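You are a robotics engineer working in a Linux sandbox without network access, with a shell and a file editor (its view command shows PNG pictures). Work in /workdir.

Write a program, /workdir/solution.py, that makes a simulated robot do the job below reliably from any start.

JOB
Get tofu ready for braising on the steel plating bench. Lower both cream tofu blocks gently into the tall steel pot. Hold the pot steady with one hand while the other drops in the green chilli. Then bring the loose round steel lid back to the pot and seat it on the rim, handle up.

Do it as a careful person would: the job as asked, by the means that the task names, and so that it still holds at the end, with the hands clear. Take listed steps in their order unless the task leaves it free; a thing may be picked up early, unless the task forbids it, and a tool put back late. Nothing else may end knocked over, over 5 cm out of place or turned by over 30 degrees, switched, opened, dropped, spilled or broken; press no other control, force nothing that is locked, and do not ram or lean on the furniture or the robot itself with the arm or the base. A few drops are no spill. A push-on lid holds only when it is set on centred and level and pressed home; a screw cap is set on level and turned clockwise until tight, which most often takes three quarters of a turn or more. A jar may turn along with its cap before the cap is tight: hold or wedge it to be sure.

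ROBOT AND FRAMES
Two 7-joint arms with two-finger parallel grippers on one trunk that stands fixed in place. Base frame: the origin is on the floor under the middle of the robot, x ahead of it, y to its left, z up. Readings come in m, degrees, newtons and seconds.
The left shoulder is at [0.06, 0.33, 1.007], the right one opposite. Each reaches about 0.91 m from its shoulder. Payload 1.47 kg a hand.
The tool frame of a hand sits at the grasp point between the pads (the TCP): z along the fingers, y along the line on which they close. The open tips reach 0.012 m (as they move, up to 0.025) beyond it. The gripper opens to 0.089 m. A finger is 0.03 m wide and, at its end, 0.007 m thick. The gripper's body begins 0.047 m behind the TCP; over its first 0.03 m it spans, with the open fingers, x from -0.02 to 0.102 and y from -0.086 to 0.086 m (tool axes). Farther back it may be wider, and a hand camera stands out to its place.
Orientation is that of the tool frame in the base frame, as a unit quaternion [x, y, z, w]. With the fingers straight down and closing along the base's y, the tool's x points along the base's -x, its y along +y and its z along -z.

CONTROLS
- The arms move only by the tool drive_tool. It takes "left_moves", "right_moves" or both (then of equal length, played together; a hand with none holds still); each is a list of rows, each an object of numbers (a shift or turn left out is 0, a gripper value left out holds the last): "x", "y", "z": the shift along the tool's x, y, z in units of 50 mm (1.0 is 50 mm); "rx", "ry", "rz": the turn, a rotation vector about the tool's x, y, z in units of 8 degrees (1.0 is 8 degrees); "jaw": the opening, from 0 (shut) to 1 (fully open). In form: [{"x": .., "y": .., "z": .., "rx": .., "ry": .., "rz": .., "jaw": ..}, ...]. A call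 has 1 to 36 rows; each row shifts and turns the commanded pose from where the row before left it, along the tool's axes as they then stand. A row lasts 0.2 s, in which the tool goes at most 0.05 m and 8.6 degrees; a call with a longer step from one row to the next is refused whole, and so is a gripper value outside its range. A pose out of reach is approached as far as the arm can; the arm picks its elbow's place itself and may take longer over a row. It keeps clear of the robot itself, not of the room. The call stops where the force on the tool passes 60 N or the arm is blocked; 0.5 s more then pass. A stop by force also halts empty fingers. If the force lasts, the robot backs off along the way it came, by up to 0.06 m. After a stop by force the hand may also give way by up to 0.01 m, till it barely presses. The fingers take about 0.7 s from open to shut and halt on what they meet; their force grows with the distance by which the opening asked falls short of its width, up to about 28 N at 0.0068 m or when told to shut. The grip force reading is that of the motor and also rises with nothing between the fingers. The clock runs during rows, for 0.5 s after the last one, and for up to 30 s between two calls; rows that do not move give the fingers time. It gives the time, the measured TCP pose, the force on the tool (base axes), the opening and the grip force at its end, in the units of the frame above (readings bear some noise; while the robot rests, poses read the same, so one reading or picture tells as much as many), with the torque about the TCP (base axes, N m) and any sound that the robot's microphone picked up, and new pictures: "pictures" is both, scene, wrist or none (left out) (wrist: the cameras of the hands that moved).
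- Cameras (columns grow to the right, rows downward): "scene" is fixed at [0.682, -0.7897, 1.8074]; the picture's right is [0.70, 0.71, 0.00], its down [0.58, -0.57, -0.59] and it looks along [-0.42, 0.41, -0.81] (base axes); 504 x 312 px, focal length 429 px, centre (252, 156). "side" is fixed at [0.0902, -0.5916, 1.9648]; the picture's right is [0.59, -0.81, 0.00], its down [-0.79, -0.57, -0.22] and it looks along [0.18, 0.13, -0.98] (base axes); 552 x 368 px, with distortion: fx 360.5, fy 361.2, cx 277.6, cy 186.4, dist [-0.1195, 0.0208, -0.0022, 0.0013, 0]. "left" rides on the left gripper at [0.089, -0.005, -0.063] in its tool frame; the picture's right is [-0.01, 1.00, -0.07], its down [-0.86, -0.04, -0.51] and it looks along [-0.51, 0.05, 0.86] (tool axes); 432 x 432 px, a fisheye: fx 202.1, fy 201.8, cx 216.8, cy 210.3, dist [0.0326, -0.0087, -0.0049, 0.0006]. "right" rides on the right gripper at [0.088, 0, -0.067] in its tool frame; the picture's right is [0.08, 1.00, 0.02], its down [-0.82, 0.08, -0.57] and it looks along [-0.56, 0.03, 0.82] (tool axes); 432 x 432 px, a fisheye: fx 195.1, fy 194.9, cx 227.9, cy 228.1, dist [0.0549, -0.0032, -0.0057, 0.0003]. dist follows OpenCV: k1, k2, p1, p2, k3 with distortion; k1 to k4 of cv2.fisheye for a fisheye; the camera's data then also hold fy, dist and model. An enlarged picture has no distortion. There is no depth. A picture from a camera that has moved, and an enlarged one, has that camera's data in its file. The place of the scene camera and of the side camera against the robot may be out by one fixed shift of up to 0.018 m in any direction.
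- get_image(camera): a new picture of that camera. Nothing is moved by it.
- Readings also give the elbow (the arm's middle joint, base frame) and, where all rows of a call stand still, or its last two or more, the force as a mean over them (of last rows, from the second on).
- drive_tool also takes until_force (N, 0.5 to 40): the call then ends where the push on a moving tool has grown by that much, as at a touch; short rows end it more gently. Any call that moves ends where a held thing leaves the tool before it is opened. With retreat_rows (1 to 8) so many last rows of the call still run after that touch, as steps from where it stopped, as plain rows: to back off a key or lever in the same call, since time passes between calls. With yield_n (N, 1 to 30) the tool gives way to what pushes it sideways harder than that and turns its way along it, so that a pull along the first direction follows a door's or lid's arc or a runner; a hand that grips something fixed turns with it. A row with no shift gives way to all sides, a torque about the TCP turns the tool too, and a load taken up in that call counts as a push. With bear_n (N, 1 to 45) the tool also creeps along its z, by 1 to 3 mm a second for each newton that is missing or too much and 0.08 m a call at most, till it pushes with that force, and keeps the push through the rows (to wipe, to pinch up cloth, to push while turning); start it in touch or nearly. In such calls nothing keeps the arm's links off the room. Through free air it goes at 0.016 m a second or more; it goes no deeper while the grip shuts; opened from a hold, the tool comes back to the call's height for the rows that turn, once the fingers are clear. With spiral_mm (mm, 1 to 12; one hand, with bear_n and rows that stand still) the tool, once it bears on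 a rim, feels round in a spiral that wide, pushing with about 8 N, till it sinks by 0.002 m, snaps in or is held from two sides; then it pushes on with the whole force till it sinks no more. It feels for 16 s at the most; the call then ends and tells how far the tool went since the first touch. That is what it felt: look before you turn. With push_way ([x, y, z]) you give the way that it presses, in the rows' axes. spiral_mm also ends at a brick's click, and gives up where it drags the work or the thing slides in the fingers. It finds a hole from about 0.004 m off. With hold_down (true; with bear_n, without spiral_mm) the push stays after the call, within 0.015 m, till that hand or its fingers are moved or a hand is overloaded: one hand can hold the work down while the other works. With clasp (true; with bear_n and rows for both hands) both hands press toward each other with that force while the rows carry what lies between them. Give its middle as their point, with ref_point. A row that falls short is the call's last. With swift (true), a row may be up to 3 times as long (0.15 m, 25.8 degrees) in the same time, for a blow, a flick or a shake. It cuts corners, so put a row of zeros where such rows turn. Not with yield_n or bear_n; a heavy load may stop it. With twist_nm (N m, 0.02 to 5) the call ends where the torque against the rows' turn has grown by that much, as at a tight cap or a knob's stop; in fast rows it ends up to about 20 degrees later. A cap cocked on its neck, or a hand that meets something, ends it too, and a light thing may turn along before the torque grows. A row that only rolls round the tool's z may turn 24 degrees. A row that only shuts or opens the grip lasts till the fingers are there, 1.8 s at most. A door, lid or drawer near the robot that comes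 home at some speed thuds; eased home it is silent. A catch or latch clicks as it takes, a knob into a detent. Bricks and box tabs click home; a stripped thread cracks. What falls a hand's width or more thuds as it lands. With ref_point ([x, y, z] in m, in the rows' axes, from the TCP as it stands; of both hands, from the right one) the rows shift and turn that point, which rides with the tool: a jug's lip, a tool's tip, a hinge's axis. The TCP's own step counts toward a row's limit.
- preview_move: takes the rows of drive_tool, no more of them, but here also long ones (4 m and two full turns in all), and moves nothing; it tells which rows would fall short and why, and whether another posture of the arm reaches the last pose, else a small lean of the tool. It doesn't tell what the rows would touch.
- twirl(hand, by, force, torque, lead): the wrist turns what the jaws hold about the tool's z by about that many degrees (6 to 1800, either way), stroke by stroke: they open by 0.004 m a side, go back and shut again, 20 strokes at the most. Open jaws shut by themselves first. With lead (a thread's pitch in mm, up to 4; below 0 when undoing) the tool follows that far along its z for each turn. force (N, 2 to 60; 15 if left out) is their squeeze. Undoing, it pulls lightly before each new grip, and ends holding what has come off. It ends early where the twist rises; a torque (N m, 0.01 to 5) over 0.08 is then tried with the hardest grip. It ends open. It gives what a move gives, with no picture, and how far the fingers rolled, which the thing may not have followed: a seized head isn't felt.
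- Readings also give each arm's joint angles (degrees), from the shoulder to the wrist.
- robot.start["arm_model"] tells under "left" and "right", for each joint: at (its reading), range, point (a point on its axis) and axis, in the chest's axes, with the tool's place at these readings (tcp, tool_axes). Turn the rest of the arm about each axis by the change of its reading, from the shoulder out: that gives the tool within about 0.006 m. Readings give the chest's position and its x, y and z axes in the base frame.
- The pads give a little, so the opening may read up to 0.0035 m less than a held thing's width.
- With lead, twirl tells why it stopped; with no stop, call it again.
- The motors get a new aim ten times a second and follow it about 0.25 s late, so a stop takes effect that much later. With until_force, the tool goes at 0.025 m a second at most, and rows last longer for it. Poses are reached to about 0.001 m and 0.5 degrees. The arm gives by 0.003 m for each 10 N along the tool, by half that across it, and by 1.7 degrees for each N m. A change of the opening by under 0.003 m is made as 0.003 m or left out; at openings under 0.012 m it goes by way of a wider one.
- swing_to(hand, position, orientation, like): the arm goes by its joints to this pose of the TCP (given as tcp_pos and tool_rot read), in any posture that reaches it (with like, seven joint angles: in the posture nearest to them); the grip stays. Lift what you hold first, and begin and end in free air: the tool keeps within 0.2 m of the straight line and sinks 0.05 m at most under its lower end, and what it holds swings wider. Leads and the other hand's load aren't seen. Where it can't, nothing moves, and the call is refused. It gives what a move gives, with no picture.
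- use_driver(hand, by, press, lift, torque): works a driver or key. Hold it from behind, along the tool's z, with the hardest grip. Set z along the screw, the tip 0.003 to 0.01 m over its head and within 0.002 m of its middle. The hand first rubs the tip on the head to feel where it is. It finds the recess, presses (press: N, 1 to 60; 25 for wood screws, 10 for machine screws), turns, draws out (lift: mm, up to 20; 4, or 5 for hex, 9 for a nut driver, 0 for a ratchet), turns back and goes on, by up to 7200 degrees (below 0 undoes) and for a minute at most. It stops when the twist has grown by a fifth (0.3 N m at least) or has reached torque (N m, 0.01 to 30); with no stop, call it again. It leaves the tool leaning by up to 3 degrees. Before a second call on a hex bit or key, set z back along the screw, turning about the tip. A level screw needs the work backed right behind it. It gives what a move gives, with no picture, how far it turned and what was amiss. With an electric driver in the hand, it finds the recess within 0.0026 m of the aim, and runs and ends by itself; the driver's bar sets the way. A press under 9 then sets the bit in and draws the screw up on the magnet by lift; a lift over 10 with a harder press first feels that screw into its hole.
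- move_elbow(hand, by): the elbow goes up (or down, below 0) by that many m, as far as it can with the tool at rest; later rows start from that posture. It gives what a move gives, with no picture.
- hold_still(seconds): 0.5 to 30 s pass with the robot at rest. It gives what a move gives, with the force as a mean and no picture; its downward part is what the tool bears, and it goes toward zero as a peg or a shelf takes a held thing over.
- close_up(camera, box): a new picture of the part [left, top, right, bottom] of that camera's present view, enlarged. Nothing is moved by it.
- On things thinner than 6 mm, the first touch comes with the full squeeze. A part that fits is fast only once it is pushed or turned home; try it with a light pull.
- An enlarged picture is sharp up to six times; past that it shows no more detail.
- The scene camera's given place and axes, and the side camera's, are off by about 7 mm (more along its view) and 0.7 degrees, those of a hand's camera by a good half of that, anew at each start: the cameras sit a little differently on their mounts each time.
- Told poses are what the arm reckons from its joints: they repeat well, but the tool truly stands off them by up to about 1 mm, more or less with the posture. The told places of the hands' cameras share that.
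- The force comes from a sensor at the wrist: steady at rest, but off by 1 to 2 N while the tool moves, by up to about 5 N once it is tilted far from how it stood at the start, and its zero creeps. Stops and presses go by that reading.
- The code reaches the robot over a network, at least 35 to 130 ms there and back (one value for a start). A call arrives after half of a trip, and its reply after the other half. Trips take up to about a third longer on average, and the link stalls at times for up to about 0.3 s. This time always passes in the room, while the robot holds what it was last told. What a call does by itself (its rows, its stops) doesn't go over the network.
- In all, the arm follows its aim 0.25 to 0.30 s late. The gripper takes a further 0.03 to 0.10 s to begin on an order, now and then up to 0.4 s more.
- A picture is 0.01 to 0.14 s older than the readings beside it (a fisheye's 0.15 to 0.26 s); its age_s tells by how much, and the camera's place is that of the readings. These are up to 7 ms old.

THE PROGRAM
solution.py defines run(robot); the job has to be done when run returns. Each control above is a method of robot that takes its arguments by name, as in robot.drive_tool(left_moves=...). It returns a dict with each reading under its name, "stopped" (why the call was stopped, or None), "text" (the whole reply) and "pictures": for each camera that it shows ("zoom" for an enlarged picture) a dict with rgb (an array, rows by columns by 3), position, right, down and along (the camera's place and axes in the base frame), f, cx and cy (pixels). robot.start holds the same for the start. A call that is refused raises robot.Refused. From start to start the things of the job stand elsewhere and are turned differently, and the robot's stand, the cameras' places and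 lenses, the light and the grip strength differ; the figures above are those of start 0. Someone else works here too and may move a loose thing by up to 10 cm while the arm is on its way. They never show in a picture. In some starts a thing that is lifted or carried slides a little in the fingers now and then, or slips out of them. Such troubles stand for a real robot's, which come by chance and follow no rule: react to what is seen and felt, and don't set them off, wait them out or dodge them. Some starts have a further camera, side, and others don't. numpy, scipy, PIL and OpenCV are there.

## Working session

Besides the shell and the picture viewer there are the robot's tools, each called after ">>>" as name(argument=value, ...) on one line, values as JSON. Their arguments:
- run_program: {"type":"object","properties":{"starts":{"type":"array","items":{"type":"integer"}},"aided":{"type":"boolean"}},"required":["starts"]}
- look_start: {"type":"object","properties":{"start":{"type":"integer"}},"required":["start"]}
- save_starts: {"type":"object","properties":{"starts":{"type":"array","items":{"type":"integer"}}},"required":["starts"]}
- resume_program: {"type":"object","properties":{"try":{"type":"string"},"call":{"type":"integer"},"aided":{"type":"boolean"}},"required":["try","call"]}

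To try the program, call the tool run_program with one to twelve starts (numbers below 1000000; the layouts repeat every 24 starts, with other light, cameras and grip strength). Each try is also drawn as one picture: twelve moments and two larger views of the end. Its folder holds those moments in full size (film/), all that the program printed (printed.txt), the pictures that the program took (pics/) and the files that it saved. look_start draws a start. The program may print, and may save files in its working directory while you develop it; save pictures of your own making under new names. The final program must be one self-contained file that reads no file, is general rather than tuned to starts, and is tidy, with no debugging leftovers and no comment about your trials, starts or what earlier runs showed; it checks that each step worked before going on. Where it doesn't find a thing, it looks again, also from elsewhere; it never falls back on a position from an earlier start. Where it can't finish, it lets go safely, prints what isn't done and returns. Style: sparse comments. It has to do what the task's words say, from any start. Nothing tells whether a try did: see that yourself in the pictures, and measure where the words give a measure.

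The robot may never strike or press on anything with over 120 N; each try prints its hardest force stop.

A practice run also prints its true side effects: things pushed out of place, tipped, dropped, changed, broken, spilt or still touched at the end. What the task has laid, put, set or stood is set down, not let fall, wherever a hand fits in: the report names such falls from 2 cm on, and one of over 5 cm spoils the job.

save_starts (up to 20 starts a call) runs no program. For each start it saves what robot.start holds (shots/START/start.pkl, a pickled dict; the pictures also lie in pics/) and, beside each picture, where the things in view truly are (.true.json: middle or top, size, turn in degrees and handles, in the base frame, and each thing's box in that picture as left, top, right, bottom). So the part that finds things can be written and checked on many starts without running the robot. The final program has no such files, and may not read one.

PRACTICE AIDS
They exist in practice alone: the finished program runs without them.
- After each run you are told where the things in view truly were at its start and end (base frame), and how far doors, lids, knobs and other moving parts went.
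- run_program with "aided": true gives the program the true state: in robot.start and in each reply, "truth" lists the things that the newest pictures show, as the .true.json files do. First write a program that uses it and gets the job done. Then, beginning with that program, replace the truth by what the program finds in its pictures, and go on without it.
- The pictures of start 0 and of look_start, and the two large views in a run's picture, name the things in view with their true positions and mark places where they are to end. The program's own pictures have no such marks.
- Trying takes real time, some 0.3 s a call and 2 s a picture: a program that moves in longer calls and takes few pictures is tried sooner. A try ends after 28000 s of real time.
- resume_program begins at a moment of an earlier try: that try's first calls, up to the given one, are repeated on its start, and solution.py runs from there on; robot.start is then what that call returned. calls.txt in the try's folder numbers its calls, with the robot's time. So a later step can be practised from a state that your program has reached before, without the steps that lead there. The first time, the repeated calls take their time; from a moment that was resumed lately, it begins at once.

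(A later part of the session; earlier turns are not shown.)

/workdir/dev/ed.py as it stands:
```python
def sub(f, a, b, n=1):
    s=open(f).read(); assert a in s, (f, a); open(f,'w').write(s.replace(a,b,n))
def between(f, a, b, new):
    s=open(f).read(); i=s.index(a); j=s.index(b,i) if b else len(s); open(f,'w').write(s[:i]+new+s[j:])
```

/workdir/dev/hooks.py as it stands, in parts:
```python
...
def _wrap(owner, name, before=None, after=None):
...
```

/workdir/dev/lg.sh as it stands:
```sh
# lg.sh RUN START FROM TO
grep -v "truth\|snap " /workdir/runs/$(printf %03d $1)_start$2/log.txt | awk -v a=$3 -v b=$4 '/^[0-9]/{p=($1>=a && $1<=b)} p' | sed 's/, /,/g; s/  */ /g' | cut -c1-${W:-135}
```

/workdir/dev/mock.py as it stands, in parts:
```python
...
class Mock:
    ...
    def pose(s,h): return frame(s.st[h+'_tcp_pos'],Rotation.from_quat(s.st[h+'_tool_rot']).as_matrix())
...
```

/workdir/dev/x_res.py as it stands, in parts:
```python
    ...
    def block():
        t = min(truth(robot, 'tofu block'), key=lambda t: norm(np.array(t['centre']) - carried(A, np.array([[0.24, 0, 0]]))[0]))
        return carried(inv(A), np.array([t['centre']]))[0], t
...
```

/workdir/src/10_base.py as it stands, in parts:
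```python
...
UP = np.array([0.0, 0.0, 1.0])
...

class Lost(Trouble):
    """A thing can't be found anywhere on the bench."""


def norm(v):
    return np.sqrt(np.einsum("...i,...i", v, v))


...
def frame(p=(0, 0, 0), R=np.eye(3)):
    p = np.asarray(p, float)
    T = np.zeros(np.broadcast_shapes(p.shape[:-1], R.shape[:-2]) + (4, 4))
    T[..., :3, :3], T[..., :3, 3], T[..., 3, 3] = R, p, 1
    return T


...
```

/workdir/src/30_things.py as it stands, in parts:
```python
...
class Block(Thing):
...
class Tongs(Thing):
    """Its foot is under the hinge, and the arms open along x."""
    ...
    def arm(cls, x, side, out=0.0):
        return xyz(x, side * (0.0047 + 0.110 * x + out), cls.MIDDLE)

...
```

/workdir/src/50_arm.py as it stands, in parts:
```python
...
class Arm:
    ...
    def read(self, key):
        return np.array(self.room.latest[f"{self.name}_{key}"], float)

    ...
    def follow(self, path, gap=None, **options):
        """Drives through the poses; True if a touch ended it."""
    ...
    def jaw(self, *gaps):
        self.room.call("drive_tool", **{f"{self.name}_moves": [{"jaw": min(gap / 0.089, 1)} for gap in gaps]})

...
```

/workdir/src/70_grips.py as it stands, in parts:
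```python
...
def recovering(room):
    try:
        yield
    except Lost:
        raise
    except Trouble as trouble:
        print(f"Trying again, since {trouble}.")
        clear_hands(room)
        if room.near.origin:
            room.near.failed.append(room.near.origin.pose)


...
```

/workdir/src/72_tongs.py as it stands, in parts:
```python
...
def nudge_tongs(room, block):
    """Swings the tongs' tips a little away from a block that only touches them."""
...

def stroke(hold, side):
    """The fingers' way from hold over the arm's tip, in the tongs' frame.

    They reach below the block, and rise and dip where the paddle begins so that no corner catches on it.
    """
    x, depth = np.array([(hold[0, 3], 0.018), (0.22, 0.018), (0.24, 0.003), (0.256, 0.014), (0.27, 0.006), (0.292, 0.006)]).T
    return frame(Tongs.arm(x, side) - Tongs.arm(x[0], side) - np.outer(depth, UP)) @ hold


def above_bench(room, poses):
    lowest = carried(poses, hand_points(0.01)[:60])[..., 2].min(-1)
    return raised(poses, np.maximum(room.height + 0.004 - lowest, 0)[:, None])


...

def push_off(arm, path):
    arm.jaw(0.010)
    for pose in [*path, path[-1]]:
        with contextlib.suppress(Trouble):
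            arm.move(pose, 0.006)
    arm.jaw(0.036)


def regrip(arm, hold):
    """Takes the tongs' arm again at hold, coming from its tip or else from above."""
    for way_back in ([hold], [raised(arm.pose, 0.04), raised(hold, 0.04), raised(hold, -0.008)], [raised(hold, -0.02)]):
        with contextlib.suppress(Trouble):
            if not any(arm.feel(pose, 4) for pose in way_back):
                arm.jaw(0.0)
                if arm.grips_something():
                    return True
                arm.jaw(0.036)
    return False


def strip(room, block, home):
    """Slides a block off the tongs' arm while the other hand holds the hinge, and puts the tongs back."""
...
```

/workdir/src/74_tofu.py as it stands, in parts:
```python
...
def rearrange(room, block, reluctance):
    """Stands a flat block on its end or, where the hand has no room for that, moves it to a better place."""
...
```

```bash
cd /workdir && cat src/74_tofu.py src/76_chilli.py src/78_lid.py src/90_run.py
```

```text
# ---------------------------------------------------------------- the tofu

SQUEEZES = np.arange(0.0035, 0.013, 0.001)
POT_TILT, POT_OFFSET = 10, 0.022


def tipping_grips(block):
    """Slanted grips on a flat block's width, from which it can be turned onto its end."""
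    yaw, tilt, ahead = choices([0, 180], [50, 45, 55, 40, -30, -22], [0.002, -0.007, 0.011])
    tips = (np.sign(tilt) * ahead)[:, None] * heading(yaw) + np.outer(low_tips(tilt), UP)
    width = block.size[1] * block.scale
    return fingertips(tips, pointing_down(yaw, tilt), width), 30 * np.abs(ahead - 0.002) + 0.4 * (tilt < 0), width


def plain_grips(block, lengthwise):
    yaw, tilt, roll, ahead = choices([90 * lengthwise, 180 + 90 * lengthwise], [0, 15, 30, -15], [0, 10, -10],
                                     [0, 0.01, -0.01, 0.02, -0.02])
    width = block.size[0 if lengthwise else 1] * block.scale
    tips = ahead[:, None] * heading(yaw) + np.outer(low_tips(tilt, roll, width + 0.014), UP)
    cost = 40 * np.abs(ahead) + np.abs(tilt) / 100 + np.abs(roll) / 15 + 0.2 * lengthwise
    return fingertips(tips, pointing_down(yaw, tilt, roll), width), cost, width


def top_grips(block):
    """Grips on the top of an upright block's thin sides."""
    yaw = np.array([0, 180])
    width = block.size[1] * block.scale
    tips = -0.006 * (block.size == Block.ON_END) * heading(yaw) + (block.size[2] * block.scale - 0.019) * UP
    return fingertips(tips, pointing_down(yaw, POT_TILT), width), np.zeros(2), width


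def plan_place(room, block, grip, size):
    """The best places to put the block down in that attitude, such that its next grip fits there."""
    arm, obstacles = room.near, room.near.obstacles(block)
    hold = inv(block.pose) @ grip.pose
    if size != block.size:
        upright = turn(np.pi / 2 * UP) @ turn([0, np.copysign(np.pi / 2, hold[0, 2]), 0])
        hold = frame(size[2] * block.scale / 2 * UP, upright) @ frame(-block.size[2] * block.scale / 2 * UP) @ hold
    after = replace(block, size=size)
    nexts, next_costs, width = tipping_grips(after) if size == Block.FLAT else top_grips(after)
    nexts = nexts[next_costs == 0][::2] if size == Block.FLAT else nexts
    spots = room.spots(block.foot, 0.35, 0.05, [block])
    k, yaw = choices(np.arange(len(spots)), np.arange(0, 360, 15))
    stands = frame(spots[k], turn(np.outer(np.radians(yaw), UP)))
    poses = stands @ hold
    cost = (2 * norm(spots[k] - block.foot) + tight(room.free(spots[k], [block]), 0.05, 0.08)
            + np.abs(wrap(azimuth(poses[:, :3, 1]) - azimuth(grip.pose[:3, 1]))) / 300)
    found = ranked(cost, in_turn(
        lambda some: arm.penalty(poses[some], grip.opening, obstacles),
        lambda some: np.min([arm.penalty(stands[some] @ pose, width + 0.014, obstacles) for pose in nexts], axis=0)))
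    found = list(itertools.islice(found, 30))[::5]
    afters = [replace(after, foot=spots[k[best]], yaw=yaw[best]) for _, best in found]
    return found and (grip.cost + found[0][0], grip, [after.pose @ hold for after in afters], afters)


def rearrange(room, block, reluctance):
    """Stands a flat block on its end or, where the hand has no room for that, moves it to a better place."""
    arm, plans = room.near, []
    flat = block.size == Block.FLAT
    if flat:
        for grip in itertools.islice(grips(arm, block, *tipping_grips(block)), 4):
            plans += filter(None, [plan_place(room, block, grip, Block.ON_END)])
            if plans and plans[-1][0] < grip.cost + 1:
                break
    if not plans or min(plan[0] for plan in plans) > reluctance:
        families = [plain_grips(block, False), plain_grips(block, True)]
        options = heapq.merge(*[grips(arm, block, *family) for family in families], key=lambda grip: grip.cost)
        moves = filter(None, (plan_place(room, block, grip, block.size) for grip in itertools.islice(options, 3)))
        plans += [(cost + reluctance - 1, *rest) for cost, *rest in itertools.islice(moves, 1)]
    _, grip, poses, afters = few(sorted(plans, key=lambda plan: plan[0]), 1, "take the tofu")[0]
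    pick(room, block, grip, grip.width - SQUEEZES)
    lift(arm)
    block.become(afters[set_down(arm, poses, grip.opening)])


def lower(room, block, taken):
    """Lowers an upright block onto the pot's floor, away from the places already taken."""
    arm, pot = room.near, room.pot
    grip, = few(grips(arm, block, *top_grips(block)), 1, "take the tofu")
    pick(room, block, grip, grip.width - SQUEEZES)
    lift(arm)
    blocked = []

    def plan():
        yaw = np.arange(0, 360, 10)
        poses = frame(pot.rim + POT_OFFSET * heading(yaw), pointing_down(yaw, POT_TILT))
        poses[:, 2, 3] += pot.foot[2] + Pot.FLOOR - carried(poses[0], arm.load)[:, 2].min()
        cost = arm.penalty(poses, arm.gap, arm.obstacles(pot), 0.2)
        for place in taken:
            cost = cost + tight(np.abs(wrap(yaw - azimuth(place) - pot.yaw)), 110, 200)
        for way in blocked:
            cost = cost + (np.abs(wrap(yaw - way)) < 15)
        order = np.argsort(cost if taken else cost + np.minimum(np.roll(cost, 18), 2))
        return few(poses[order[np.isfinite(cost[order])]], 6, "reach into the pot")

    for attempt in range(3):
        pose = hover_over_pot(room, plan)
        hover = arm.pose
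        arm.feel(raised(pose, -0.008), 1.5)
        arm.check_grip()
        if arm.pose[2, 3] < pose[2, 3] + 0.018 or attempt == 2:
            break
        blocked.append(azimuth(pose[:3, 0]))
        arm.move(hover, 0.02)
    if arm.pose[2, 3] > pot.rim[2] - 0.02:
        raise Trouble("the tofu doesn't go into the pot")
    let_go(arm, grip.width + 0.004, pot.rim[2] + 0.06 - arm.pose[2, 3])


def tofu_into_pot(room):
    pot, tongs, home = room.pot, room.tongs, None
    taken, nudges, moves = [], collections.Counter(), collections.Counter()

    def one_more(view):
        inside = [block for block, score in find(Block(), [view], pot.place(Pot.FLOOR * UP), 0.06) if score > 0.55]
        taken[:] = [pot.local(block.foot) for block in inside] or [pot.local(room.blocks[0].foot)]
        return len(inside) + len(room.blocks) > 2

    room.blocks.sort(key=lambda block: -tongs.distance(block.middle) if tongs else 0)
    for _ in range(24):
        block = room.blocks[0]
        with recovering(room):
            if landed_in_pot(room, block, one_more):
                room.blocks.remove(block)
                if room.blocks:
                    continue
                return home is None or restore_tongs(room, home)
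            views = room.locate(block)
            if tongs and tongs.distance(block.middle) < 0.1 and not room.spot(tongs, views, 0.06):
                room.locate(tongs)
            depth = skewer(tongs, block)[0] if tongs else -1
            if depth > -0.005:
                home = tongs.pose if home is None else home
                if depth < 0.006 and nudges[block] < 2:
                    nudge_tongs(room, block)
                    nudges[block] += 1
                else:
                    strip(room, block, home)
            elif block.size == Block.FLAT:
                moves[block] += 1
                rearrange(room, block, 1.0 + moves[block])
            else:
                lower(room, block, taken)
    raise Trouble("every try went wrong")


# ---------------------------------------------------------------- the chilli

def chilli_grips(chilli):
    way, tilt, roll, along = choices([0, 180], [0, 12, 25, 40, -10, -20], [0, 10, -10, 20, -20], np.arange(-0.02, 0.041, 0.01))
    width = 2 * Chilli.RADIUS * chilli.scale
    tips = xyz(along, 0, low_tips(tilt, roll, width + 0.01) - 0.001)
    cost = 25 * np.abs(along - 0.02) + np.abs(tilt) / 40 + np.abs(roll) / 15
    return fingertips(tips, pointing_down(way, tilt, roll), width), cost, width


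def handle_grips():
    """Poses in the pot's frame that pinch the wire of either handle, and what each costs."""
    x, y, z = Pot.EAR
    wires = np.array([(x, 0, 0), (x, 0.018, 0), (x, -0.018, 0), (0.102, y, 90), (0.102, -y, -90)])
    k, side, slope, skew, flip = choices(np.arange(len(wires)), [0, 180], np.radians([0, 15, 30, 45, 60]),
                                         np.radians([0, 20, -20, 40, -40, 60, -60]), [1, -1])
    out, along = heading(wires[k, 2]), heading(wires[k, 2] + 90)
    c, s = np.cos(slope)[:, None], np.sin(slope)[:, None]
    fingers = np.sin(skew)[:, None] * along - np.cos(skew)[:, None] * (c * out + s * UP)
    closing = flip[:, None] * (c * UP - s * out)
    poses = fingertips(xyz(wires[k, 0], wires[k, 1], z) + 0.013 * fingers,
                       np.stack([np.cross(closing, fingers), closing, fingers], -1), 0.01)
    return frame(R=turn(np.outer(np.radians(side), UP))) @ poses, 0.1 * k + slope / 4 + np.abs(skew) / 2


def drop_poses(room, pot):
    """Poses with the chilli in the middle of the pot and as deep as the hand fits, the best first."""
    arm = room.near
    yaw, tilt, depth = choices(np.arange(0, 360, 20), [0, 10, 20], np.arange(0.04, 0.091, 0.01))
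    R = pointing_down(yaw, tilt)
    middle = (arm.load.min(0) + arm.load.max(0)) / 2
    poses = frame(pot.rim - np.outer(depth, UP) - R @ middle, R)
    walls, obstacles = [OpenPot(**vars(pot))], arm.obstacles(room.pot)
    found = ranked(30 * (0.09 - depth), in_turn(
        lambda some: tight(arm.hand_room(poses[some], 0.028, walls, arm.load), 0.002, 0.006),
        lambda some: arm.penalty(poses[some], 0.028, obstacles, 0.12)))
    return (poses[k] for _, k in found)


def plan_hold(room, pot):
    """The far hand's grips on a handle that leave the near arm its room, the best first."""
    near, far = room.near, room.far
    poses, cost = handle_grips()
    poses[:, :3, 3] += (pot.scale - 1) * poses[:, :3, 3]
    poses = pot.pose @ poses
    obstacles = [thing for thing in room.things() if thing is not room.pot] + [OpenPot(**vars(pot))]
    away = azimuth(pot.foot - near.chain.shoulder)
    obstacles += [near.shape(frame(pot.rim + z * UP, pointing_down(away, 10)), 0.02) for z in (-0.06, 0.06)]
    found = ranked(cost, in_turn(lambda some: far.penalty(poses[some], 0.03, obstacles, 0),
                                 lambda some: far.penalty(poses[some] @ frame(-0.06 * UP), 0.03, obstacles) / 2))
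    return ((total, poses[k]) for total, k in found)


def holding_place(room):
    """The nearest pose to which the pot can be slid so that the far hand reaches a handle with ease."""
    near, far, pot = room.near, room.far, room.pot
    spots = room.spots(pot.foot, 0.3, 0.07, [pot])
    ways = np.linspace(pot.foot, spots, 8)
    room_on_way = np.min([thing.distance(ways) for thing in room.things() if thing is not pot], axis=0)
    spots = spots[room_on_way.min(0) > min(0.095, room_on_way[0, 0] - 0.003)]
    k, swing = choices(np.arange(len(spots)), np.arange(-75, 76, 25))
    ears = spots[k, None] + Pot.EAR[0] * heading(pot.yaw + swing[:, None] + [-25, 0, 25, 155, 180, 205]) + Pot.EAR[2] * UP
    cost = (6 * norm(spots[k] - pot.foot) + np.abs(swing) / 100 + tight(room.bench.room(spots[k]), 0.07, 0.095)
            + tight(0.9 - norm(ears - far.chain.shoulder).min(1), 0, 0.15) + tight(room.bench.distance(ears).min(1), 0.01, 0.04)
            + tight(rod_distance(near.chain.shoulder, far.chain.shoulder, spots[k] + 0.15 * UP), 0.08, 0.2)
            + tight(norm(ears - near.chain.shoulder).min(1), 0.11, 0.15))
    places = [replace(pot, foot=spots[k[i]], yaw=pot.yaw + swing[i]) for i in range(len(k))]
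    found = ranked(cost, lambda some: [next(plan_hold(room, places[i]), [np.inf])[0] / 3 for i in some], 4)
    return places[few(found, 1, "hold the pot")[0][1]].pose


def slide_pot(room, target):
    """Draws the pot over the bench by its rim."""
    arm, pot = room.near, room.pot
    yaw, side, tilt = choices(np.arange(0, 360, 15), [90, -90], [0, 15])
    tips = pot.scale * (Pot.RADIUS - 0.002) * heading(yaw) + (pot.scale * Pot.HEIGHT - 0.028) * UP
    poses = fingertips(tips, pointing_down(yaw + side, tilt), 0.006)
    cost = np.abs(wrap(yaw + pot.yaw - azimuth(target[:3, 3] - pot.foot), 180)) / 60 + tilt / 40
    cost += arm.penalty(target @ poses, 0.03, arm.obstacles(pot))
    grip, = few(grips(arm, pot, poses, cost, 0.006, (0.024,)), 1, "take the pot")
    path = straight(pot.pose, target, 0.004) @ inv(pot.pose) @ grip.pose
    pick(room, pot, grip)
    try:
        arm.follow(path, until_force=20)
    finally:
        let_go(arm, grip.opening)


def hold_pot(room):
    """Grips a handle with the far hand, while the near hand waits beside the pot and watches it."""
    far, pot = room.far, room.pot
    for _ in range(3):
        room.locate(pot, azimuth(far.chain.shoulder - pot.foot) - 40 * far.chain.outward)
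        poses = [pose for _, pose in few(plan_hold(room, pot), 5, "hold the pot")]
        pose = poses[far.travel(*[pose @ frame(-0.06 * UP) for pose in poses], gap=0.03)]
        if room.agrees(pot, room.snap(pot.rim, 0.17)[1:], 0.7):
            blocked = far.feel(pose, 3) and far.miss(pose) > 0.008
            far.jaw(0.03 * blocked)
            if blocked or not far.grips_something():
                raise Trouble("the fingers missed the pot's handle")
            return
        far.withdraw(0.03)
    raise Trouble("the pot keeps moving")


def drop_in(room):
    near, far, pot = room.near, room.far, room.pot
    poses = few(drop_poses(room, pot), 8, "reach into the pot")
    pose = poses[near.travel(*[over_rim(room, pose) for pose in poses])]
    near.check_grip()
    near.feel(pose, 2)
    if carried(near.pose, near.load)[:, 2].max() > pot.rim[2] - 0.01 or not far.grips_something():
        raise Trouble("the chilli doesn't go into the held pot")
    let_go(near, 0.028, pot.rim[2] + 0.06 - near.pose[2, 3])
    far.withdraw(0.03)


def chilli_into_pot(room):
    near, pot, chilli = room.near, room.pot, room.chilli
    home, holds = None, 0

    def green(view):
        floor = level_grid(pot.place(0.02 * UP), 0.07, 0.001)
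        return (view.sample(view.tints, view.project(floor))[..., GREEN - CREAM] > 0.15).sum() > 60

    for _ in range(12):
        with recovering(room):
            if room.chilli is None:
                if home is None or room.locate(pot) and norm(pot.body() - carried(home, pot.local(pot.body()))).max() < 0.025:
                    return
                slide_pot(room, home)
            elif landed_in_pot(room, chilli, green):
                room.chilli = None
            elif holds > 2 or next(plan_hold(room, pot), [np.inf])[0] > 5:
                home, holds = pot.pose if home is None else home, 0
                slide_pot(room, holding_place(room))
                room.locate(pot)
            else:
                room.locate(chilli)
                grip, = few(grips(near, chilli, *chilli_grips(chilli), (0.016, 0.008)), 1, "take the chilli")
                pick(room, chilli, grip, np.arange(grip.width + 0.002, 0.006, -0.0004), 1.4)
                lift(near)
                holds += 1
                hold_pot(room)
                drop_in(room)
    raise Trouble("every try went wrong")


# ---------------------------------------------------------------- the lid

def lid_grips(lid):
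    way, tilt, roll, along = choices([0, 180], [0, 15, 30, -15], [0, 12, -12], [0, 0.012, -0.012])
    R = pointing_down(way, tilt, roll)
    tips = xyz(along, 0, Lid.BAR_HEIGHT * lid.scale) + 0.016 * R[..., 2]
    return fingertips(tips, R, 0.009), 40 * np.abs(along) + np.abs(tilt) / 60 + np.abs(roll) / 20, 0.009


def seat_lid(room):
    """Lowers the held lid onto the rim, with the camera over a handle to see that the pot is still there."""
    arm, pot, lid = room.near, room.pot, room.lid
    for _ in range(3):
        yaw = np.arange(0, 360, 10)
        poses = frame(pot.rim, turn(np.outer(np.radians(yaw), UP))) @ inv(arm.held[lid])
        cost = np.abs(wrap(azimuth(poses[:, :3, 0]) - pot.yaw, 180)) / 40
        found = ranked(cost, lambda some: arm.penalty(poses[some], 0.03, arm.obstacles()))
        poses = [poses[k] for _, k in few(found, 8, "seat the lid")]
        pose = poses[arm.travel(*[raised(pose, 0.03) for pose in poses])]
        arm.check_grip()
        views = room.snap(pot.rim + 0.08 * pose[:3, 0], 0.2)
        if room.agrees(pot, views, 0.5):
            arm.feel(raised(pose, -0.008), 4)
            let_go(arm, 0.03)
            lid.foot = pot.rim
            return
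        room.locate(pot)
    raise Trouble("the pot keeps moving")


def lid_onto_pot(room):
    arm, pot, lid = room.near, room.pot, room.lid
    for _ in range(7):
        with recovering(room):
            room.locate(lid)
            if norm(lid.foot - pot.rim) < 0.005:
                return
            pick(room, lid, *few(grips(arm, lid, *lid_grips(lid), (0.02, 0.012)), 1, "take the lid"))
            lift(arm)
            seat_lid(room)
    raise Trouble("every try went wrong")


def run(robot):
    room = Room(robot)
    steps = [("both tofu blocks into the pot", tofu_into_pot),
             ("the chilli into the held pot", chilli_into_pot),
             ("the lid onto the pot", lid_onto_pot)]
    try:
        room.survey()
        while steps:
            steps[0][1](room)
            steps.pop(0)
    except (Trouble, robot.Refused) as trouble:
        print(f"Stopped, since {trouble}. Not done: {'; '.join(name for name, _ in steps)}.")
    clear_hands(room)
    with contextlib.suppress(Trouble):
        room.near.park()
```

```bash
cd /workdir && cat dev/build.sh dev/hooks.py dev/x_all.py dev/x_var.py dev/world.py; cat src/30_things.py
```

```text
cd /workdir; cat src/*.py > solution.py
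for f in "$@"; do cat dev/$f.py >> solution.py; done
python3 -m py_compile solution.py

# ---- dev hooks
import pickle, sys, time, traceback
LOG = open("log.txt", "w", buffering=1)
REC = dict(follows=[], snaps=[])
def log(*a): LOG.write(' '.join(map(str, a)) + '\n')
np.set_printoptions(precision=4, suppress=True, linewidth=200)
def _wrap(owner, name, before=None, after=None):
    f = owner[name] if isinstance(owner, dict) else getattr(owner, name)
    def g(*a, **k):
        x = before(*a, **k) if before else None
        r = f(*a, **k)
        if after: after(r, x, *a, **k)
        return r
    if isinstance(owner, dict): owner[name] = g
    else: setattr(owner, name, g)
def _where(): return '/'.join(f.name for f in traceback.extract_stack()[:-2] if len(f.name) > 1 and f.name[0] not in '_<' and f.name != 'follow').split('run/')[-1].split('/', 1)[-1]
N = [0]
def _call(r, x, room, control, **k):
    N[0] += 1; REC['room'] = room
    h = k.get('hand') or ('left' if 'left_moves' in k else 'right' if 'right_moves' in k else None)
    if 'truth' in r and control == 'get_image':
        log('   truth', [(t['name'].split()[-1], t['centre'], t.get('top_z') or t.get('yaw')) for t in r['truth'] if t['name'] in ('tofu block', 'soup pot', 'tongs', 'chilli', 'pot lid')])
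    for line in r.get('text', '').splitlines():
        if 'sound' in line.lower() or 'heard' in line.lower(): log('   SOUND', line[:100])
    if h:
        log('%d %.0fs %s %s%s F%s g%.1f/%.1f q%s %s' % (N[0], r['clock'], _where(), h[0], [round(v, 4) for v in r[h + '_tcp_pos']], r[h + '_ft_force'], 1000 * r[h + '_finger_gap'], r[h + '_finger_force'],
            [int(v) for v in r[h + '_joint angles']], (r['stopped'] or '').split('): ')[-1].split(';')[0].replace('the force on the tool changed by as much as was asked', 'TOUCH')))
_wrap(Room, 'call', None, _call)
_wrap(Arm, 'follow', lambda s, *a, **k: s.read('joint angles'), lambda r, q, s, path, *a, **k: r or REC['follows'].append((s.name, q, np.array(path), s.read('joint angles'))))
def _snap(r, x, room, *a):
    log('   snap', len(REC['snaps']), _where())
    REC['snaps'].append(dict(where=_where(), tool=room.near.pose, gap=room.near.gap, load=room.near.load, mount=room.mount, height=room.height, truth=room.latest.get('truth'),
        things=[(type(t).__name__, dict(vars(t))) for t in room.things() + list(room.near.held) if isinstance(t, Thing)],
        pics=[dict(rgb=v.rgb, model=v.model, dist=v.dist, f=v.f[0], fy=v.f[1], cx=v.c[0] + .5, cy=v.c[1] + .5, position=v.told[0], right=v.told[1][:, 0], down=v.told[1][:, 1], along=v.told[1][:, 2]) for v in r]))
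_wrap(Room, 'snap', None, _snap)
def _s(t, s): return '%s y%.0f%s =%.2f' % (t.foot, t.yaw, ' h%.0f' % (1000 * t.size[2]) if isinstance(t, Block) else '', s)
_wrap(globals(), 'find', None, lambda r, x, t, *a, **k: 'rise' in k or log('   find', t.NAME, ' | '.join(_s(*p) for p in r[:3])))
_wrap(globals(), 'fit', None, lambda r, x, t, *a, **k: _where().split('/')[-1] in ('find', 'pot_guesses', 'glance') or log('   fit', t.NAME, _s(*r), 'd', (1000 * (r[0].foot - t.foot)).round(1), 's%.3f' % r[0].scale))
_wrap(globals(), 'calibrate', None, lambda r, *a: log('   mount', (r * [1000, 1000, 1000, 57, 57, 57]).round(2)))
_wrap(globals(), 'skewer', None, lambda r, *a: log('   skewer', np.array(r)))
_wrap(Arm, 'route', None, lambda r, *a: r is None and log('   NOROUTE'))
_print = print
SAID = []
def print(x):
    log('!!!', x); SAID.append(x)
    if len(SAID) < 5 or not x.startswith('Trying'): _print(x.replace('Trying again, since the', '%d:' % N[0]))
_run = run
def run(robot):
    try:
        _run(robot)
    except BaseException:
        log(traceback.format_exc()[-900:]); print(traceback.format_exc().splitlines()[-1])
    finally:
        room = REC.pop('room', None); REC['start'] = {k: v for k, v in robot.start.items() if k != 'pictures'}
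        if room and room.bench: REC['bench'] = {k: v.astype('f4') if isinstance(v, np.ndarray) else v for k, v in vars(room.bench).items()}
        pickle.dump(REC, open('rec.pkl', 'wb')); log('cpu', time.process_time())

def _run(robot):
    Room.snap = lambda s, *a: [None, None]; Room.agrees = lambda s, *a: True; Room.glance = lambda s, *a: False
    room = cached_room(robot); near, tongs = room.near, room.tongs
    block = min(room.blocks, key=lambda b: tongs.distance(b.middle)); F = []; S = {}
    def note(r, x, arm, *a, **k):
        if 'push_off' in _where(): F.append('%.0f' % (arm.read('ft_force') @ S['back']))
    def begin(arm, path): S.update(back=unit((path[0] - path[1])[:3, 3]), end=path[-1, :3, 3]); F.append('t%.0f' % np.degrees(np.arcsin(path[0, 2, 0])))
    _wrap(Arm, 'move', None, note); _wrap(globals(), 'push_off', begin)
    try: strip(room, block, tongs.pose)
    except Trouble as e: F.append(str(e))
    t = min(truth(robot, 'tofu block'), key=lambda t: norm(np.array(t['centre']) - block.foot)); c = np.array(t['centre'])
    near.travel(*few(room.lookouts(c, 0.3, 0, 15), 9, '')[::2])
    t = min(truth(robot, 'tofu block'), key=lambda t: norm(np.array(t['centre']) - block.foot))
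    c = np.array(t['centre']); k = np.array(t['corners']); d = c - S['end']; h = -unit(S['back'] * [1, 1, 0])
    _print(' '.join(F), 'landed %.3f %.3f' % (d @ h, d @ np.cross(UP, h)), 'sides', (1000 * norm(k - np.roll(k, 1, 0))).round(), 'top %.3f' % (t['top_z'] - room.height))
    shot(room, c, (near.name,), half=0.065)

def truth(robot, name): return [t for t in robot.get_image(camera='right')['truth'] if t['name'] == name]
def report(room, hold, end):
    near = room.near
    along = unit((end - hold)[:3, 3])
    near.jaw(0.036)
    with contextlib.suppress(Trouble): near.move(raised(near.pose, 0.08), 0.02)
    t = min(truth(room.robot, 'tofu block'), key=lambda t: norm(np.array(t['centre']) - end[:3, 3]))
    c = np.array(t['centre']); k = np.array(t['corners']); d = c - end[:3, 3]; h = unit(along * [1, 1, 0])
    _print('landed %.3f %.3f' % (d @ h, d @ np.cross(UP, h)), 'sides', (1000 * norm(k - np.roll(k, 1, 0))).round(), 'top', t['top_z'])
    R = pointing_down(azimuth(end[:3, 0]), 15)
    with contextlib.suppress(Trouble): near.follow([frame(c + 0.25 * UP - R @ [0.088, 0, -0.065], R)])
    shot(room, c, half=0.065)
def _run(robot):
    room = Room(robot); near, far = room.near, room.far
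    hold = near.pose
    r = pickle.load(open('/workdir/runs/040_start3/rec.pkl','rb'))
    end = next(path[-1] for name, q, path, _ in r['follows'] if name == 'right' and norm(path[-1][:3,3]-[0.51,-0.197,0.85]) < 0.01)
    variant(room, hold, end)
    report(room, hold, end)
P = []; V = {}
def shot(room, target, cams=('right',), half=0.045):
    robot = room.robot
    for cam in cams:
        if True: V[cam] = View(robot.get_image(camera=cam)['pictures'][cam])
        v = V[cam]; c = v.project(target); r = max(v.f[0] * half / norm(target - v.position), 20)
        c = np.clip(c, r, np.array(v.rgb.shape[1::-1]) - r)
        im = robot.close_up(camera=cam, box=[int(c[0] - r), int(c[1] - r), int(c[0] + r), int(c[1] + r)])['pictures']['zoom']['rgb']
        h, w = im.shape[:2]; im = im[:, (w - h) // 2:(w + h) // 2]
        P.append(cv2.resize(im, (230, 230))); n = len(cams)
        if len(P) % n == 0: cv2.imwrite('strip.png', np.vstack([np.hstack(P[i::n]) for i in range(n)])[..., ::-1])

import pickle, os
START = int(os.getcwd().split('start')[-1])
def cached_room(robot):
    w = pickle.load(open(f'/workdir/cache/world{START % 24}.pkl', 'rb')); room = Room(robot)
    room.pot, room.lid, room.chilli, room.tongs = Pot(**w['pot']), Lid(**w['lid']), Chilli(**w['chilli']), Tongs(**w['tongs'])
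    room.blocks = [Block(**b) for b in w['blocks'][:2]]; room.bench = Bench.__new__(Bench); vars(room.bench).update(w['bench'])
    room.height = room.bench.height = next((t['centre'][2] - 0.09 for t in robot.start['truth'] if t['name'] == 'soup pot'), room.bench.height)
    for t in room.things()[1:]: t.foot = at_height(t.foot, room.height)
    room.near, room.far = sorted((room.near, room.far), key=lambda a: norm(a.chain.shoulder - room.pot.foot))
    room.far.park(); any(room.near.swing(p) for p in room.lookouts(room.blocks[0].foot, 0.46, 0, 15))
    return room

# ---------------------------------------------------------------- the things

BUSY, CREAM, GREEN, RED, LIGHT = range(2, 7)


def line(a, b, step=0.004):
    """Points along a line, each with the line's direction."""
    a, b = np.array(a, float), np.array(b, float)
    n = max(2, round(norm(b - a) / step))
    return np.c_[a + np.outer((np.arange(n) + 0.5) / n, b - a), np.tile(unit(b - a), (n, 1))]


def circle(radius, z, n=72):
    angles = np.arange(n) * 360 / n
    return np.c_[radius * heading(angles) + z * UP, heading(angles + 90)]


def rectangle(x, y, z):
    corners = [(x, y, z), (-x, y, z), (-x, -y, z), (x, -y, z)]
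    return np.vstack([line(corners[i - 1], corners[i]) for i in range(4)])


def rod_distance(points, a, b):
    a, b = np.asarray(a), np.asarray(b)
    t = np.clip(((points - a) * (b - a)).sum(-1) / norm(b - a)**2, 0, 1)
    return norm(points - a - t[..., None] * (b - a))


@dataclass(eq=False)
class Thing:
    """Something that stands on foot. Its outline and patches (layer, weight, points) say how it looks."""
    foot: np.ndarray = None
    yaw: float = 0.0
    scale: float = 1.0
    PERIOD, TURN_STEP = 180, 10

    @property
    def axes(self):
        return turn(np.radians(self.yaw) * UP)

    @property
    def pose(self):
        return frame(self.foot, self.axes)

    @property
    def middle(self):
        return self.place(self.outline()[:, :3].mean(0))

    def become(self, other):
        vars(self).update(vars(other), yaw=self.yaw + wrap(other.yaw - self.yaw, self.PERIOD))

    def place(self, local):
        return self.foot + self.scale * np.asarray(local) @ self.axes.T

    def local(self, points):
        return (points - self.foot) @ self.axes / self.scale

    def distance(self, points):
        return self.shape(self.local(points)) * self.scale

    def body(self):
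        """Points that stand for the thing while it is carried."""
        top = self.outline()[::3, :3]
        return self.place(np.vstack([top, top * [1, 1, 0]]))

    def kinds(self):
        return [self]

    def parts(self):
        """Pieces of the outline that each have to show."""
        return [self.outline()]


class Pot(Thing):
    NAME, SURE = "pot", 0.38
    RADIUS, BORE, HEIGHT, FLOOR = 0.078, 0.0745, 0.18, 0.006
    EAR = np.array([0.118, 0.040, 0.145])

    @property
    def rim(self):
        return self.place(self.HEIGHT * UP)

    def outline(self):
        x, y, z = self.EAR
        parts = [circle(0.073, self.HEIGHT), circle(0.080, self.HEIGHT)]
        for s, d in itertools.product((1, -1), (0.0045, -0.0045)):
            parts += [line((s * x + d, -y, z), (s * x + d, y, z), 0.006)]
            parts += [line((s * 0.085, k * y + d, z), (s * x, k * y + d, z), 0.006) for k in (1, -1)]
        return np.vstack(parts)

    def patches(self):
        return []

    def shape(self, q):
        r = np.hypot(q[..., 0], q[..., 1])
        return np.minimum(box_distance(np.stack([r, q[..., 2]], -1), [-1, 0], [self.RADIUS + 0.002, self.HEIGHT]),
                          box_distance(np.abs(q), -1, self.EAR + 0.005))

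    def hides(self, eye, points):
        """Whether the pot stands between the eye and points outside it."""
        a, d = points[..., :2] - self.foot[:2], eye[:2] - points[..., :2]
        top = (self.rim[2] - points[..., 2]) / np.maximum(eye[2] - points[..., 2], 1e-6)
        t = np.clip(-(a * d).sum(-1) / ((d * d).sum(-1) + 1e-12), 0, np.clip(top, 0, 1))
        ear = (self.foot[2] + self.EAR[2] - points[..., 2:]) / np.maximum(eye[2] - points[..., 2:], 1e-6)
        at_ear = np.abs((a + ear * d) @ self.axes[:2, :2]) < self.EAR[:2] + 0.012
        return (norm(a + t[..., None] * d) < self.RADIUS + 0.008) | at_ear.all(-1)


class OpenPot(Pot):
    """The pot as its wall and wire handles, for hands that work in it or on it."""

    def shape(self, q):
        q, r = np.abs(q), np.hypot(q[..., 0], q[..., 1])
        wire = np.minimum(rod_distance(q, self.EAR * [1, 0, 1], self.EAR), rod_distance(q, self.EAR * [0.6, 1, 1], self.EAR))
        return np.minimum(box_distance(np.stack([r, q[..., 2]], -1), [self.BORE, 0], [self.RADIUS, self.HEIGHT]), wire - 0.005)


class Lid(Thing):
    NAME, SURE = "lid", 0.5
    RADIUS, BAR, BAR_HEIGHT = 0.082, 0.040, 0.035

    def parts(self):
        bar = [line((-self.BAR, y, self.BAR_HEIGHT), (self.BAR, y, self.BAR_HEIGHT), 0.0025) for y in (0.004, -0.004)]
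        return [circle(self.RADIUS, 0.003), np.vstack(bar)]

    def outline(self):
        return np.vstack(self.parts())

    def patches(self):
        return [(BUSY, -0.4, circle(0.066, 0.003, 24))]

    def shape(self, q):
        r = np.hypot(q[..., 0], q[..., 1])
        return np.minimum(box_distance(np.stack([r, q[..., 2]], -1), [-1, -1], [self.RADIUS, 0.005]),
                          box_distance(np.abs(q), -1, [self.BAR + 0.005, 0.005, self.BAR_HEIGHT + 0.005]))


@dataclass(eq=False)
class Block(Thing):
    NAME, SURE = "tofu block", 0.8
    FLAT, ON_EDGE, ON_END = (0.068, 0.048, 0.030), (0.068, 0.030, 0.048), (0.048, 0.030, 0.068)
    size: tuple = FLAT

    def kinds(self):
        return [replace(self, size=size) for size in (self.FLAT, self.ON_EDGE, self.ON_END)]

    def outline(self):
        x, y, z = self.size
        return rectangle(x / 2, y / 2, z)

    def patches(self):
        x, y, z = self.size
        inside = np.vstack([rectangle(x / 2 - d, y / 2 - d, z) for d in (0.007, 0.012)])
        return [(CREAM, 0.4, inside), (CREAM, -0.3, rectangle(x / 2 + 0.02, y / 2 + 0.02, z / 2)), (BUSY, -0.6, inside)]

    def shape(self, q):
        x, y, z = self.size
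        return box_distance(q, [-x / 2, -y / 2, 0], [x / 2, y / 2, z])


class Chilli(Thing):
    """Its stalk points along x."""
    NAME, SURE, PERIOD = "chilli", 1.05, 360
    LENGTH, RADIUS = 0.123, 0.009
    PROFILE = np.array([(-0.056, 0.002), (-0.030, 0.0055), (0.0, 0.0075), (0.025, 0.0085), (0.044, 0.007)])

    def outline(self):
        return np.vstack([line((a[0], s * a[1], self.RADIUS), (b[0], s * b[1], self.RADIUS))
                          for a, b in zip(self.PROFILE, self.PROFILE[1:]) for s in (1, -1)])

    def patches(self):
        z = self.RADIUS
        inside = np.vstack([line((-0.058, 0, z), (0.058, 0, z)), self.outline() * [1, 0.5, 1, 1, 1, 1]])
        around = self.outline()
        around[:, 1] += 0.006 * np.sign(around[:, 1])
        ends = [line((s * 0.066, 0, z), (s * 0.078, 0, z), 0.002) for s in (1, -1)]
        return [(GREEN, 1.0, inside), (GREEN, -1.0, np.vstack([around] + ends))]

    def shape(self, q):
        return rod_distance(q, (-0.054, 0, self.RADIUS), (0.054, 0, self.RADIUS)) - self.RADIUS


class Tongs(Thing):
    """Its foot is under the hinge, and the arms open along x."""
    NAME, SURE, PERIOD, TURN_STEP = "tongs", 0.92, 360, 3
    LENGTH, MIDDLE = 0.272, 0.015

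    @classmethod
    def arm(cls, x, side, out=0.0):
        return xyz(x, side * (0.0047 + 0.110 * x + out), cls.MIDDLE)

    def outline(self):
        return np.vstack([line(self.arm(0.03, s, d), self.arm(0.26, s, d), 0.008)
                          for s in (1, -1) for d in (0.004, -0.004)])

    def patches(self):
        def along(spans, out=0.0):
            return np.vstack([line(self.arm(a, s, out), self.arm(b, s, out)) for s in (1, -1) for a, b in spans])
        return [(RED, 1.0, along([(0.028, 0.17), (0.22, 0.264)])), (RED, -0.8, along([(0.03, 0.26)], 0.018)),
                (RED, -0.3, along([(0.175, 0.214), (0.272, 0.29)]))]

    def shape(self, q):
        across = np.abs(q[..., 1]) - 0.0047 - 0.110 * np.clip(q[..., 0], 0, self.LENGTH)
        return box_distance(np.stack([q[..., 0], across, q[..., 2]], -1),
                            [-0.025, -0.003, 0], [self.LENGTH, 0.003, 2 * self.MIDDLE])
```

```bash
cd /workdir && cat dev/ed.py && ls runs/048_start133 && cat runs/048_start133/printed.txt | head -20; W=170 bash dev/lg.sh 048 133 12 40
```

```text
def sub(f, a, b, n=1):
    s=open(f).read(); assert a in s, (f, a); open(f,'w').write(s.replace(a,b,n))
def between(f, a, b, new):
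    s=open(f).read(); i=s.index(a); j=s.index(b,i) if b else len(s); open(f,'w').write(s[:i]+new+s[j:])
calls.txt
film
film.png
log.txt
pics
printed.txt
rec.pkl
solution.py
strip.png
t42 1 14 19 23 22 18 11 landed 0.030 -0.017 sides [43. 66. 31. 73.] top 0.057dev/lg.sh: line 2: printf: 048: invalid octal number
grep: /workdir/runs/004_start133/log.txt: No such file or directory
```

```bash
cd /workdir && W=170 bash dev/lg.sh 48 133 12 40; W=170 bash dev/lg.sh 48 132 13 40
```

```text
12 38s jaw l[0.5333,0.0359,0.9245] F[-0.3,-0.1,-0.1] g17.8/28.1 q[160,-49,-123,144,0,-73,30] 
13 40s push_off/jaw r[0.5014,-0.0814,0.8925] F[0.1,1.2,0.2] g10.1/0.1 q[4,5,14,131,63,40,-109] 
14 41s push_off/move r[0.5035,-0.0741,0.8777] F[-0.1,1.2,0.3] g10.1/0.0 q[4,8,15,131,64,37,-110] 
15 44s push_off/move r[0.4927,-0.1146,0.8619] F[1.9,12.0,7.1] g10.1/0.2 q[1,7,13,135,66,40,-117] 
16 45s push_off/move r[0.488,-0.1409,0.8649] F[3.1,17.2,6.9] g11.5/3.7 q[0,4,11,136,64,43,-118] 
17 47s push_off/move r[0.4862,-0.1529,0.8537] F[3.9,19.0,13.5] g11.9/5.4 q[-1,5,10,137,65,43,-121] 
18 48s push_off/move r[0.4819,-0.1718,0.8489] F[4.7,18.4,10.9] g12.3/6.2 q[-2,5,9,138,64,44,-123] 
19 50s push_off/move r[0.4763,-0.1932,0.8479] F[3.2,15.2,8.6] g11.9/6.3 q[-4,4,7,139,62,46,-123] 
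20 50s push_off/move r[0.4771,-0.1942,0.847] F[2.3,10.1,4.4] g12.3/6.7 q[-4,4,7,139,62,46,-123] 
21 53s push_off/jaw r[0.4781,-0.1903,0.8492] F[0.5,6.3,3.3] g36.0/0.1 q[-4,4,7,139,62,46,-123] 
22 60s regrip/feel/move r[0.5017,-0.0907,0.8894] F[-0.2,0.9,0.0] g36.4/0.0 q[3,5,14,132,63,40,-109] 
23 61s regrip/jaw r[0.501,-0.0898,0.8893] F[-2.3,1.9,-0.1] g4.6/25.5 q[3,5,14,132,63,40,-110] 
24 62s withdraw/jaw l[0.5331,0.036,0.9244] F[-0.7,0.2,-0.4] g55.3/0.0 q[160,-49,-123,144,0,-73,30] 
25 64s withdraw/move l[0.4842,0.0688,0.9353] F[-0.5,-0.5,-0.7] g55.3/0.1 q[154,-44,-119,156,0,-79,32] 
26 69s withdraw/park/travel l[0.3318,0.3292,1.2469] F[-0.5,0.2,-0.2] g55.3/0.1 q[3,-27,-1,95,-1,112,11] 
27 71s lift/move r[0.5014,-0.0912,0.9349] F[0.1,1.0,-1.4] g3.8/26.4 q[3,0,13,131,58,44,-102] 
28 75s set_down/travel r[0.7026,-0.1732,0.887] F[-0.3,0.2,-0.2] g3.8/25.7 q[9,28,5,98,-10,33,18] 
29 78s set_down/feel/move r[0.703,-0.1741,0.8474] F[-2.6,-0.6,2.8] g3.8/25.8 q[10,32,4,99,-12,29,20] TOUCH
30 79s set_down/let_go/jaw r[0.7029,-0.1741,0.8473] F[-0.3,0.2,1.0] g22.0/0.0 q[10,32,4,99,-12,28,20] 
31 81s set_down/let_go/move r[0.7024,-0.1744,0.9069] F[-0.8,0.0,0.6] g22.0/0.1 q[10,27,5,97,-10,36,18] 
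32 84s travel r[0.388,-0.2169,1.0319] F[0.0,0.3,0.6] g22.0/0.0 q[13,-37,7,143,0,60,18] 
cpu 1.875406733
13 37s jaw l[0.4825,-0.0133,0.915] F[0.8,0.3,0.0] g17.9/28.3 q[15,55,-1,71,63,115,-28] 
14 38s push_off/jaw r[0.493,-0.0906,0.9108] F[-0.1,-0.6,0.1] g10.1/0.0 q[-4,12,20,116,36,61,-113] 
15 40s push_off/move r[0.4906,-0.0848,0.8923] F[-0.2,-0.4,0.3] g10.1/0.1 q[-3,14,20,118,37,58,-114] 
16 44s push_off/move r[0.5164,-0.1612,0.872] F[-8.1,21.2,12.8] g11.3/3.3 q[-9,18,16,115,33,62,-122] 
17 46s push_off/move r[0.523,-0.1831,0.8752] F[-15.1,38.9,15.9] g11.3/3.8 q[-11,19,15,113,32,65,-123] 
18 47s push_off/move r[0.5227,-0.1811,0.876] F[-4.3,8.5,5.3] g10.9/2.6 q[-11,19,16,112,32,65,-124] the force on the tool passed its limit at 66 N (the readings are from a
19 49s push_off/move r[0.5299,-0.1975,0.8714] F[-19.0,41.3,25.5] g11.3/3.0 q[-12,20,15,111,31,66,-125] 
20 50s push_off/move r[0.529,-0.1945,0.8728] F[-4.5,8.2,6.0] g10.9/2.0 q[-12,20,15,110,31,67,-125] the force on the tool passed its limit at 65 N (the readings are from a
21 53s push_off/move r[0.5355,-0.2133,0.87] F[-20.7,46.1,25.4] g11.3/4.0 q[-13,22,15,109,30,68,-127] 
22 54s push_off/jaw r[0.5334,-0.2154,0.869] F[-28.1,41.9,26.8] g32.8/0.0 q[-13,21,14,109,30,68,-127] 
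23 61s regrip/feel/move r[0.5197,-0.1463,0.8925] F[-0.1,-0.6,0.3] g35.9/0.0 q[-8,15,17,115,34,61,-116] TOUCH
24 65s regrip/feel/move r[0.5331,-0.2145,0.9087] F[-0.4,2.3,1.1] g36.3/0.1 q[-14,18,14,107,30,73,-125] 
25 73s regrip/feel/move r[0.4934,-0.0905,0.9492] F[-0.1,-0.9,0.2] g35.9/0.1 q[-5,9,21,114,35,66,-110] 
26 74s regrip/feel/move r[0.4937,-0.0904,0.936] F[-0.1,-0.6,0.4] g36.3/0.6 q[-5,10,21,115,35,64,-111] TOUCH
27 76s regrip/feel/move r[0.4937,-0.0904,0.935] F[-0.1,-0.7,0.5] g36.3/0.1 q[-5,10,21,115,35,64,-111] TOUCH
28 77s regrip/feel/move r[0.4938,-0.0902,0.934] F[-0.2,-0.4,0.6] g35.9/0.1 q[-5,10,21,115,35,64,-111] TOUCH
29 78s regrip/feel/move r[0.4931,-0.0905,0.9331] F[-0.4,-1.2,0.9] g35.9/0.1 q[-5,10,21,115,36,63,-112] TOUCH
30 79s regrip/feel/move r[0.4931,-0.0905,0.9326] F[0.0,-0.7,0.6] g36.3/0.1 q[-5,10,21,115,36,63,-111] TOUCH
31 80s regrip/feel/move r[0.4932,-0.0909,0.9314] F[-0.3,-0.8,0.9] g35.9/0.0 q[-5,10,21,116,36,63,-112] TOUCH
32 81s regrip/feel/move r[0.4933,-0.0905,0.9302] F[0.1,-1.0,0.8] g36.3/0.1 q[-5,10,21,116,36,63,-112] TOUCH
33 82s regrip/feel/move r[0.4927,-0.0904,0.93] F[-0.3,-0.6,0.8] g36.3/0.0 q[-5,10,21,116,36,63,-112] TOUCH
34 83s regrip/feel/move r[0.4933,-0.0902,0.9288] F[-0.3,-0.8,0.5] g35.9/0.0 q[-5,10,21,116,36,63,-112] TOUCH
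35 84s regrip/feel/move r[0.4933,-0.0904,0.9279] F[-0.2,-0.9,0.6] g35.9/0.1 q[-5,10,21,116,36,63,-112] TOUCH
36 88s feel/move l[0.4824,-0.0161,0.8703] F[0.7,0.2,1.7] g20.7/27.7 q[14,62,0,67,62,114,-35] TOUCH
37 89s feel/move l[0.4823,-0.0147,0.8665] F[0.8,-2.6,4.2] g22.6/28.1 q[14,62,0,67,62,114,-33] 
38 93s travel r[0.4479,-0.1953,1.0439] F[0.1,0.0,0.0] g35.9/0.0 q[-27,-33,40,131,21,61,0] 
cpu 1.651934572
```

```bash
cd /workdir/dev && cat > /tmp/e1.py <<'EOF'
from ed import *
f='../src/72_tongs.py'
between(f,'def stroke(hold, side):','def above_bench','''def stroke(hold, side):
    """The fingers' way from hold over the arm's tip, in the tongs' frame. They reach below the block."""
    x = np.linspace(hold[0, 3], Tongs.LENGTH + 0.022, int((0.3 - hold[0, 3]) / 0.006))
    return frame(Tongs.arm(x, side) - Tongs.arm(x[0], side) - 0.016 * UP) @ hold


''')
between(f,'def push_off(arm, path):','def regrip','''def push_off(arm, path):
    """Draws the narrowed fingers along the path, in shorter stretches as the block resists; back if it holds fast."""
    arm.jaw(0.010)
    rest, at, push = arm.read("ft_force"), 0, 0.0
    for _ in range(16):
        with contextlib.suppress(Dropped):
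            arm.follow(path[at:at + int((46 - push) / 8)])
        at, push = norm(path[:, :3, 3] - arm.pose[:3, 3]).argmin(), norm(arm.read("ft_force") - rest)
        if push > 30:
            arm.follow(path[at::-1])
        if push > 30 or (push < 3 and at == len(path) - 1):
            break
    arm.jaw(0.036)


''')
f='../src/74_tofu.py'
sub(f,'''    taken, nudges, moves = [], collections.Counter(), collections.Counter()
''','''    taken, tries = [], collections.Counter()
''')
sub(f,'''                if depth < 0.006 and nudges[block] < 2:
                    nudge_tongs(room, block)
                    nudges[block] += 1
                else:
                    strip(room, block, home)
            elif block.size == Block.FLAT:
                moves[block] += 1
                rearrange(room, block, 1.0 + moves[block])
''','''                if depth < 0.006 and tries[block, "nudge"] < 2:
                    nudge_tongs(room, block)
                    tries[block, "nudge"] += 1
                elif tries[block, "strip"] < 3:
                    strip(room, block, home)
                    tries[block, "strip"] += 1
                else:
                    raise Hopeless("a tofu block is stuck fast on the tongs")
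            elif block.size == Block.FLAT:
                tries[block, "move"] += 1
                rearrange(room, block, 1.0 + tries[block, "move"])
''')
f='../src/10_base.py'
sub(f,'''class Lost(Trouble):
''','''class Hopeless(Trouble):
    """No further try would help."""


class Lost(Hopeless):
''')
sub('../src/70_grips.py','''    except Lost:
        raise
    except Trouble''','''    except Hopeless:
        raise
    except Trouble''')
f='x_all.py'
sub(f,"_wrap(Arm, 'move', None, note)","_wrap(Arm, 'follow', None, note)")
sub(f,"F.append('%.0f' % (arm.read('ft_force') @ S['back']))","F.append('%.0f' % norm(arm.read('ft_force')))")
EOF
PYTHONPATH=. python3 /tmp/e1.py && cd .. && bash dev/build.sh hooks world x_var x_all
```

```text
(no output)
```

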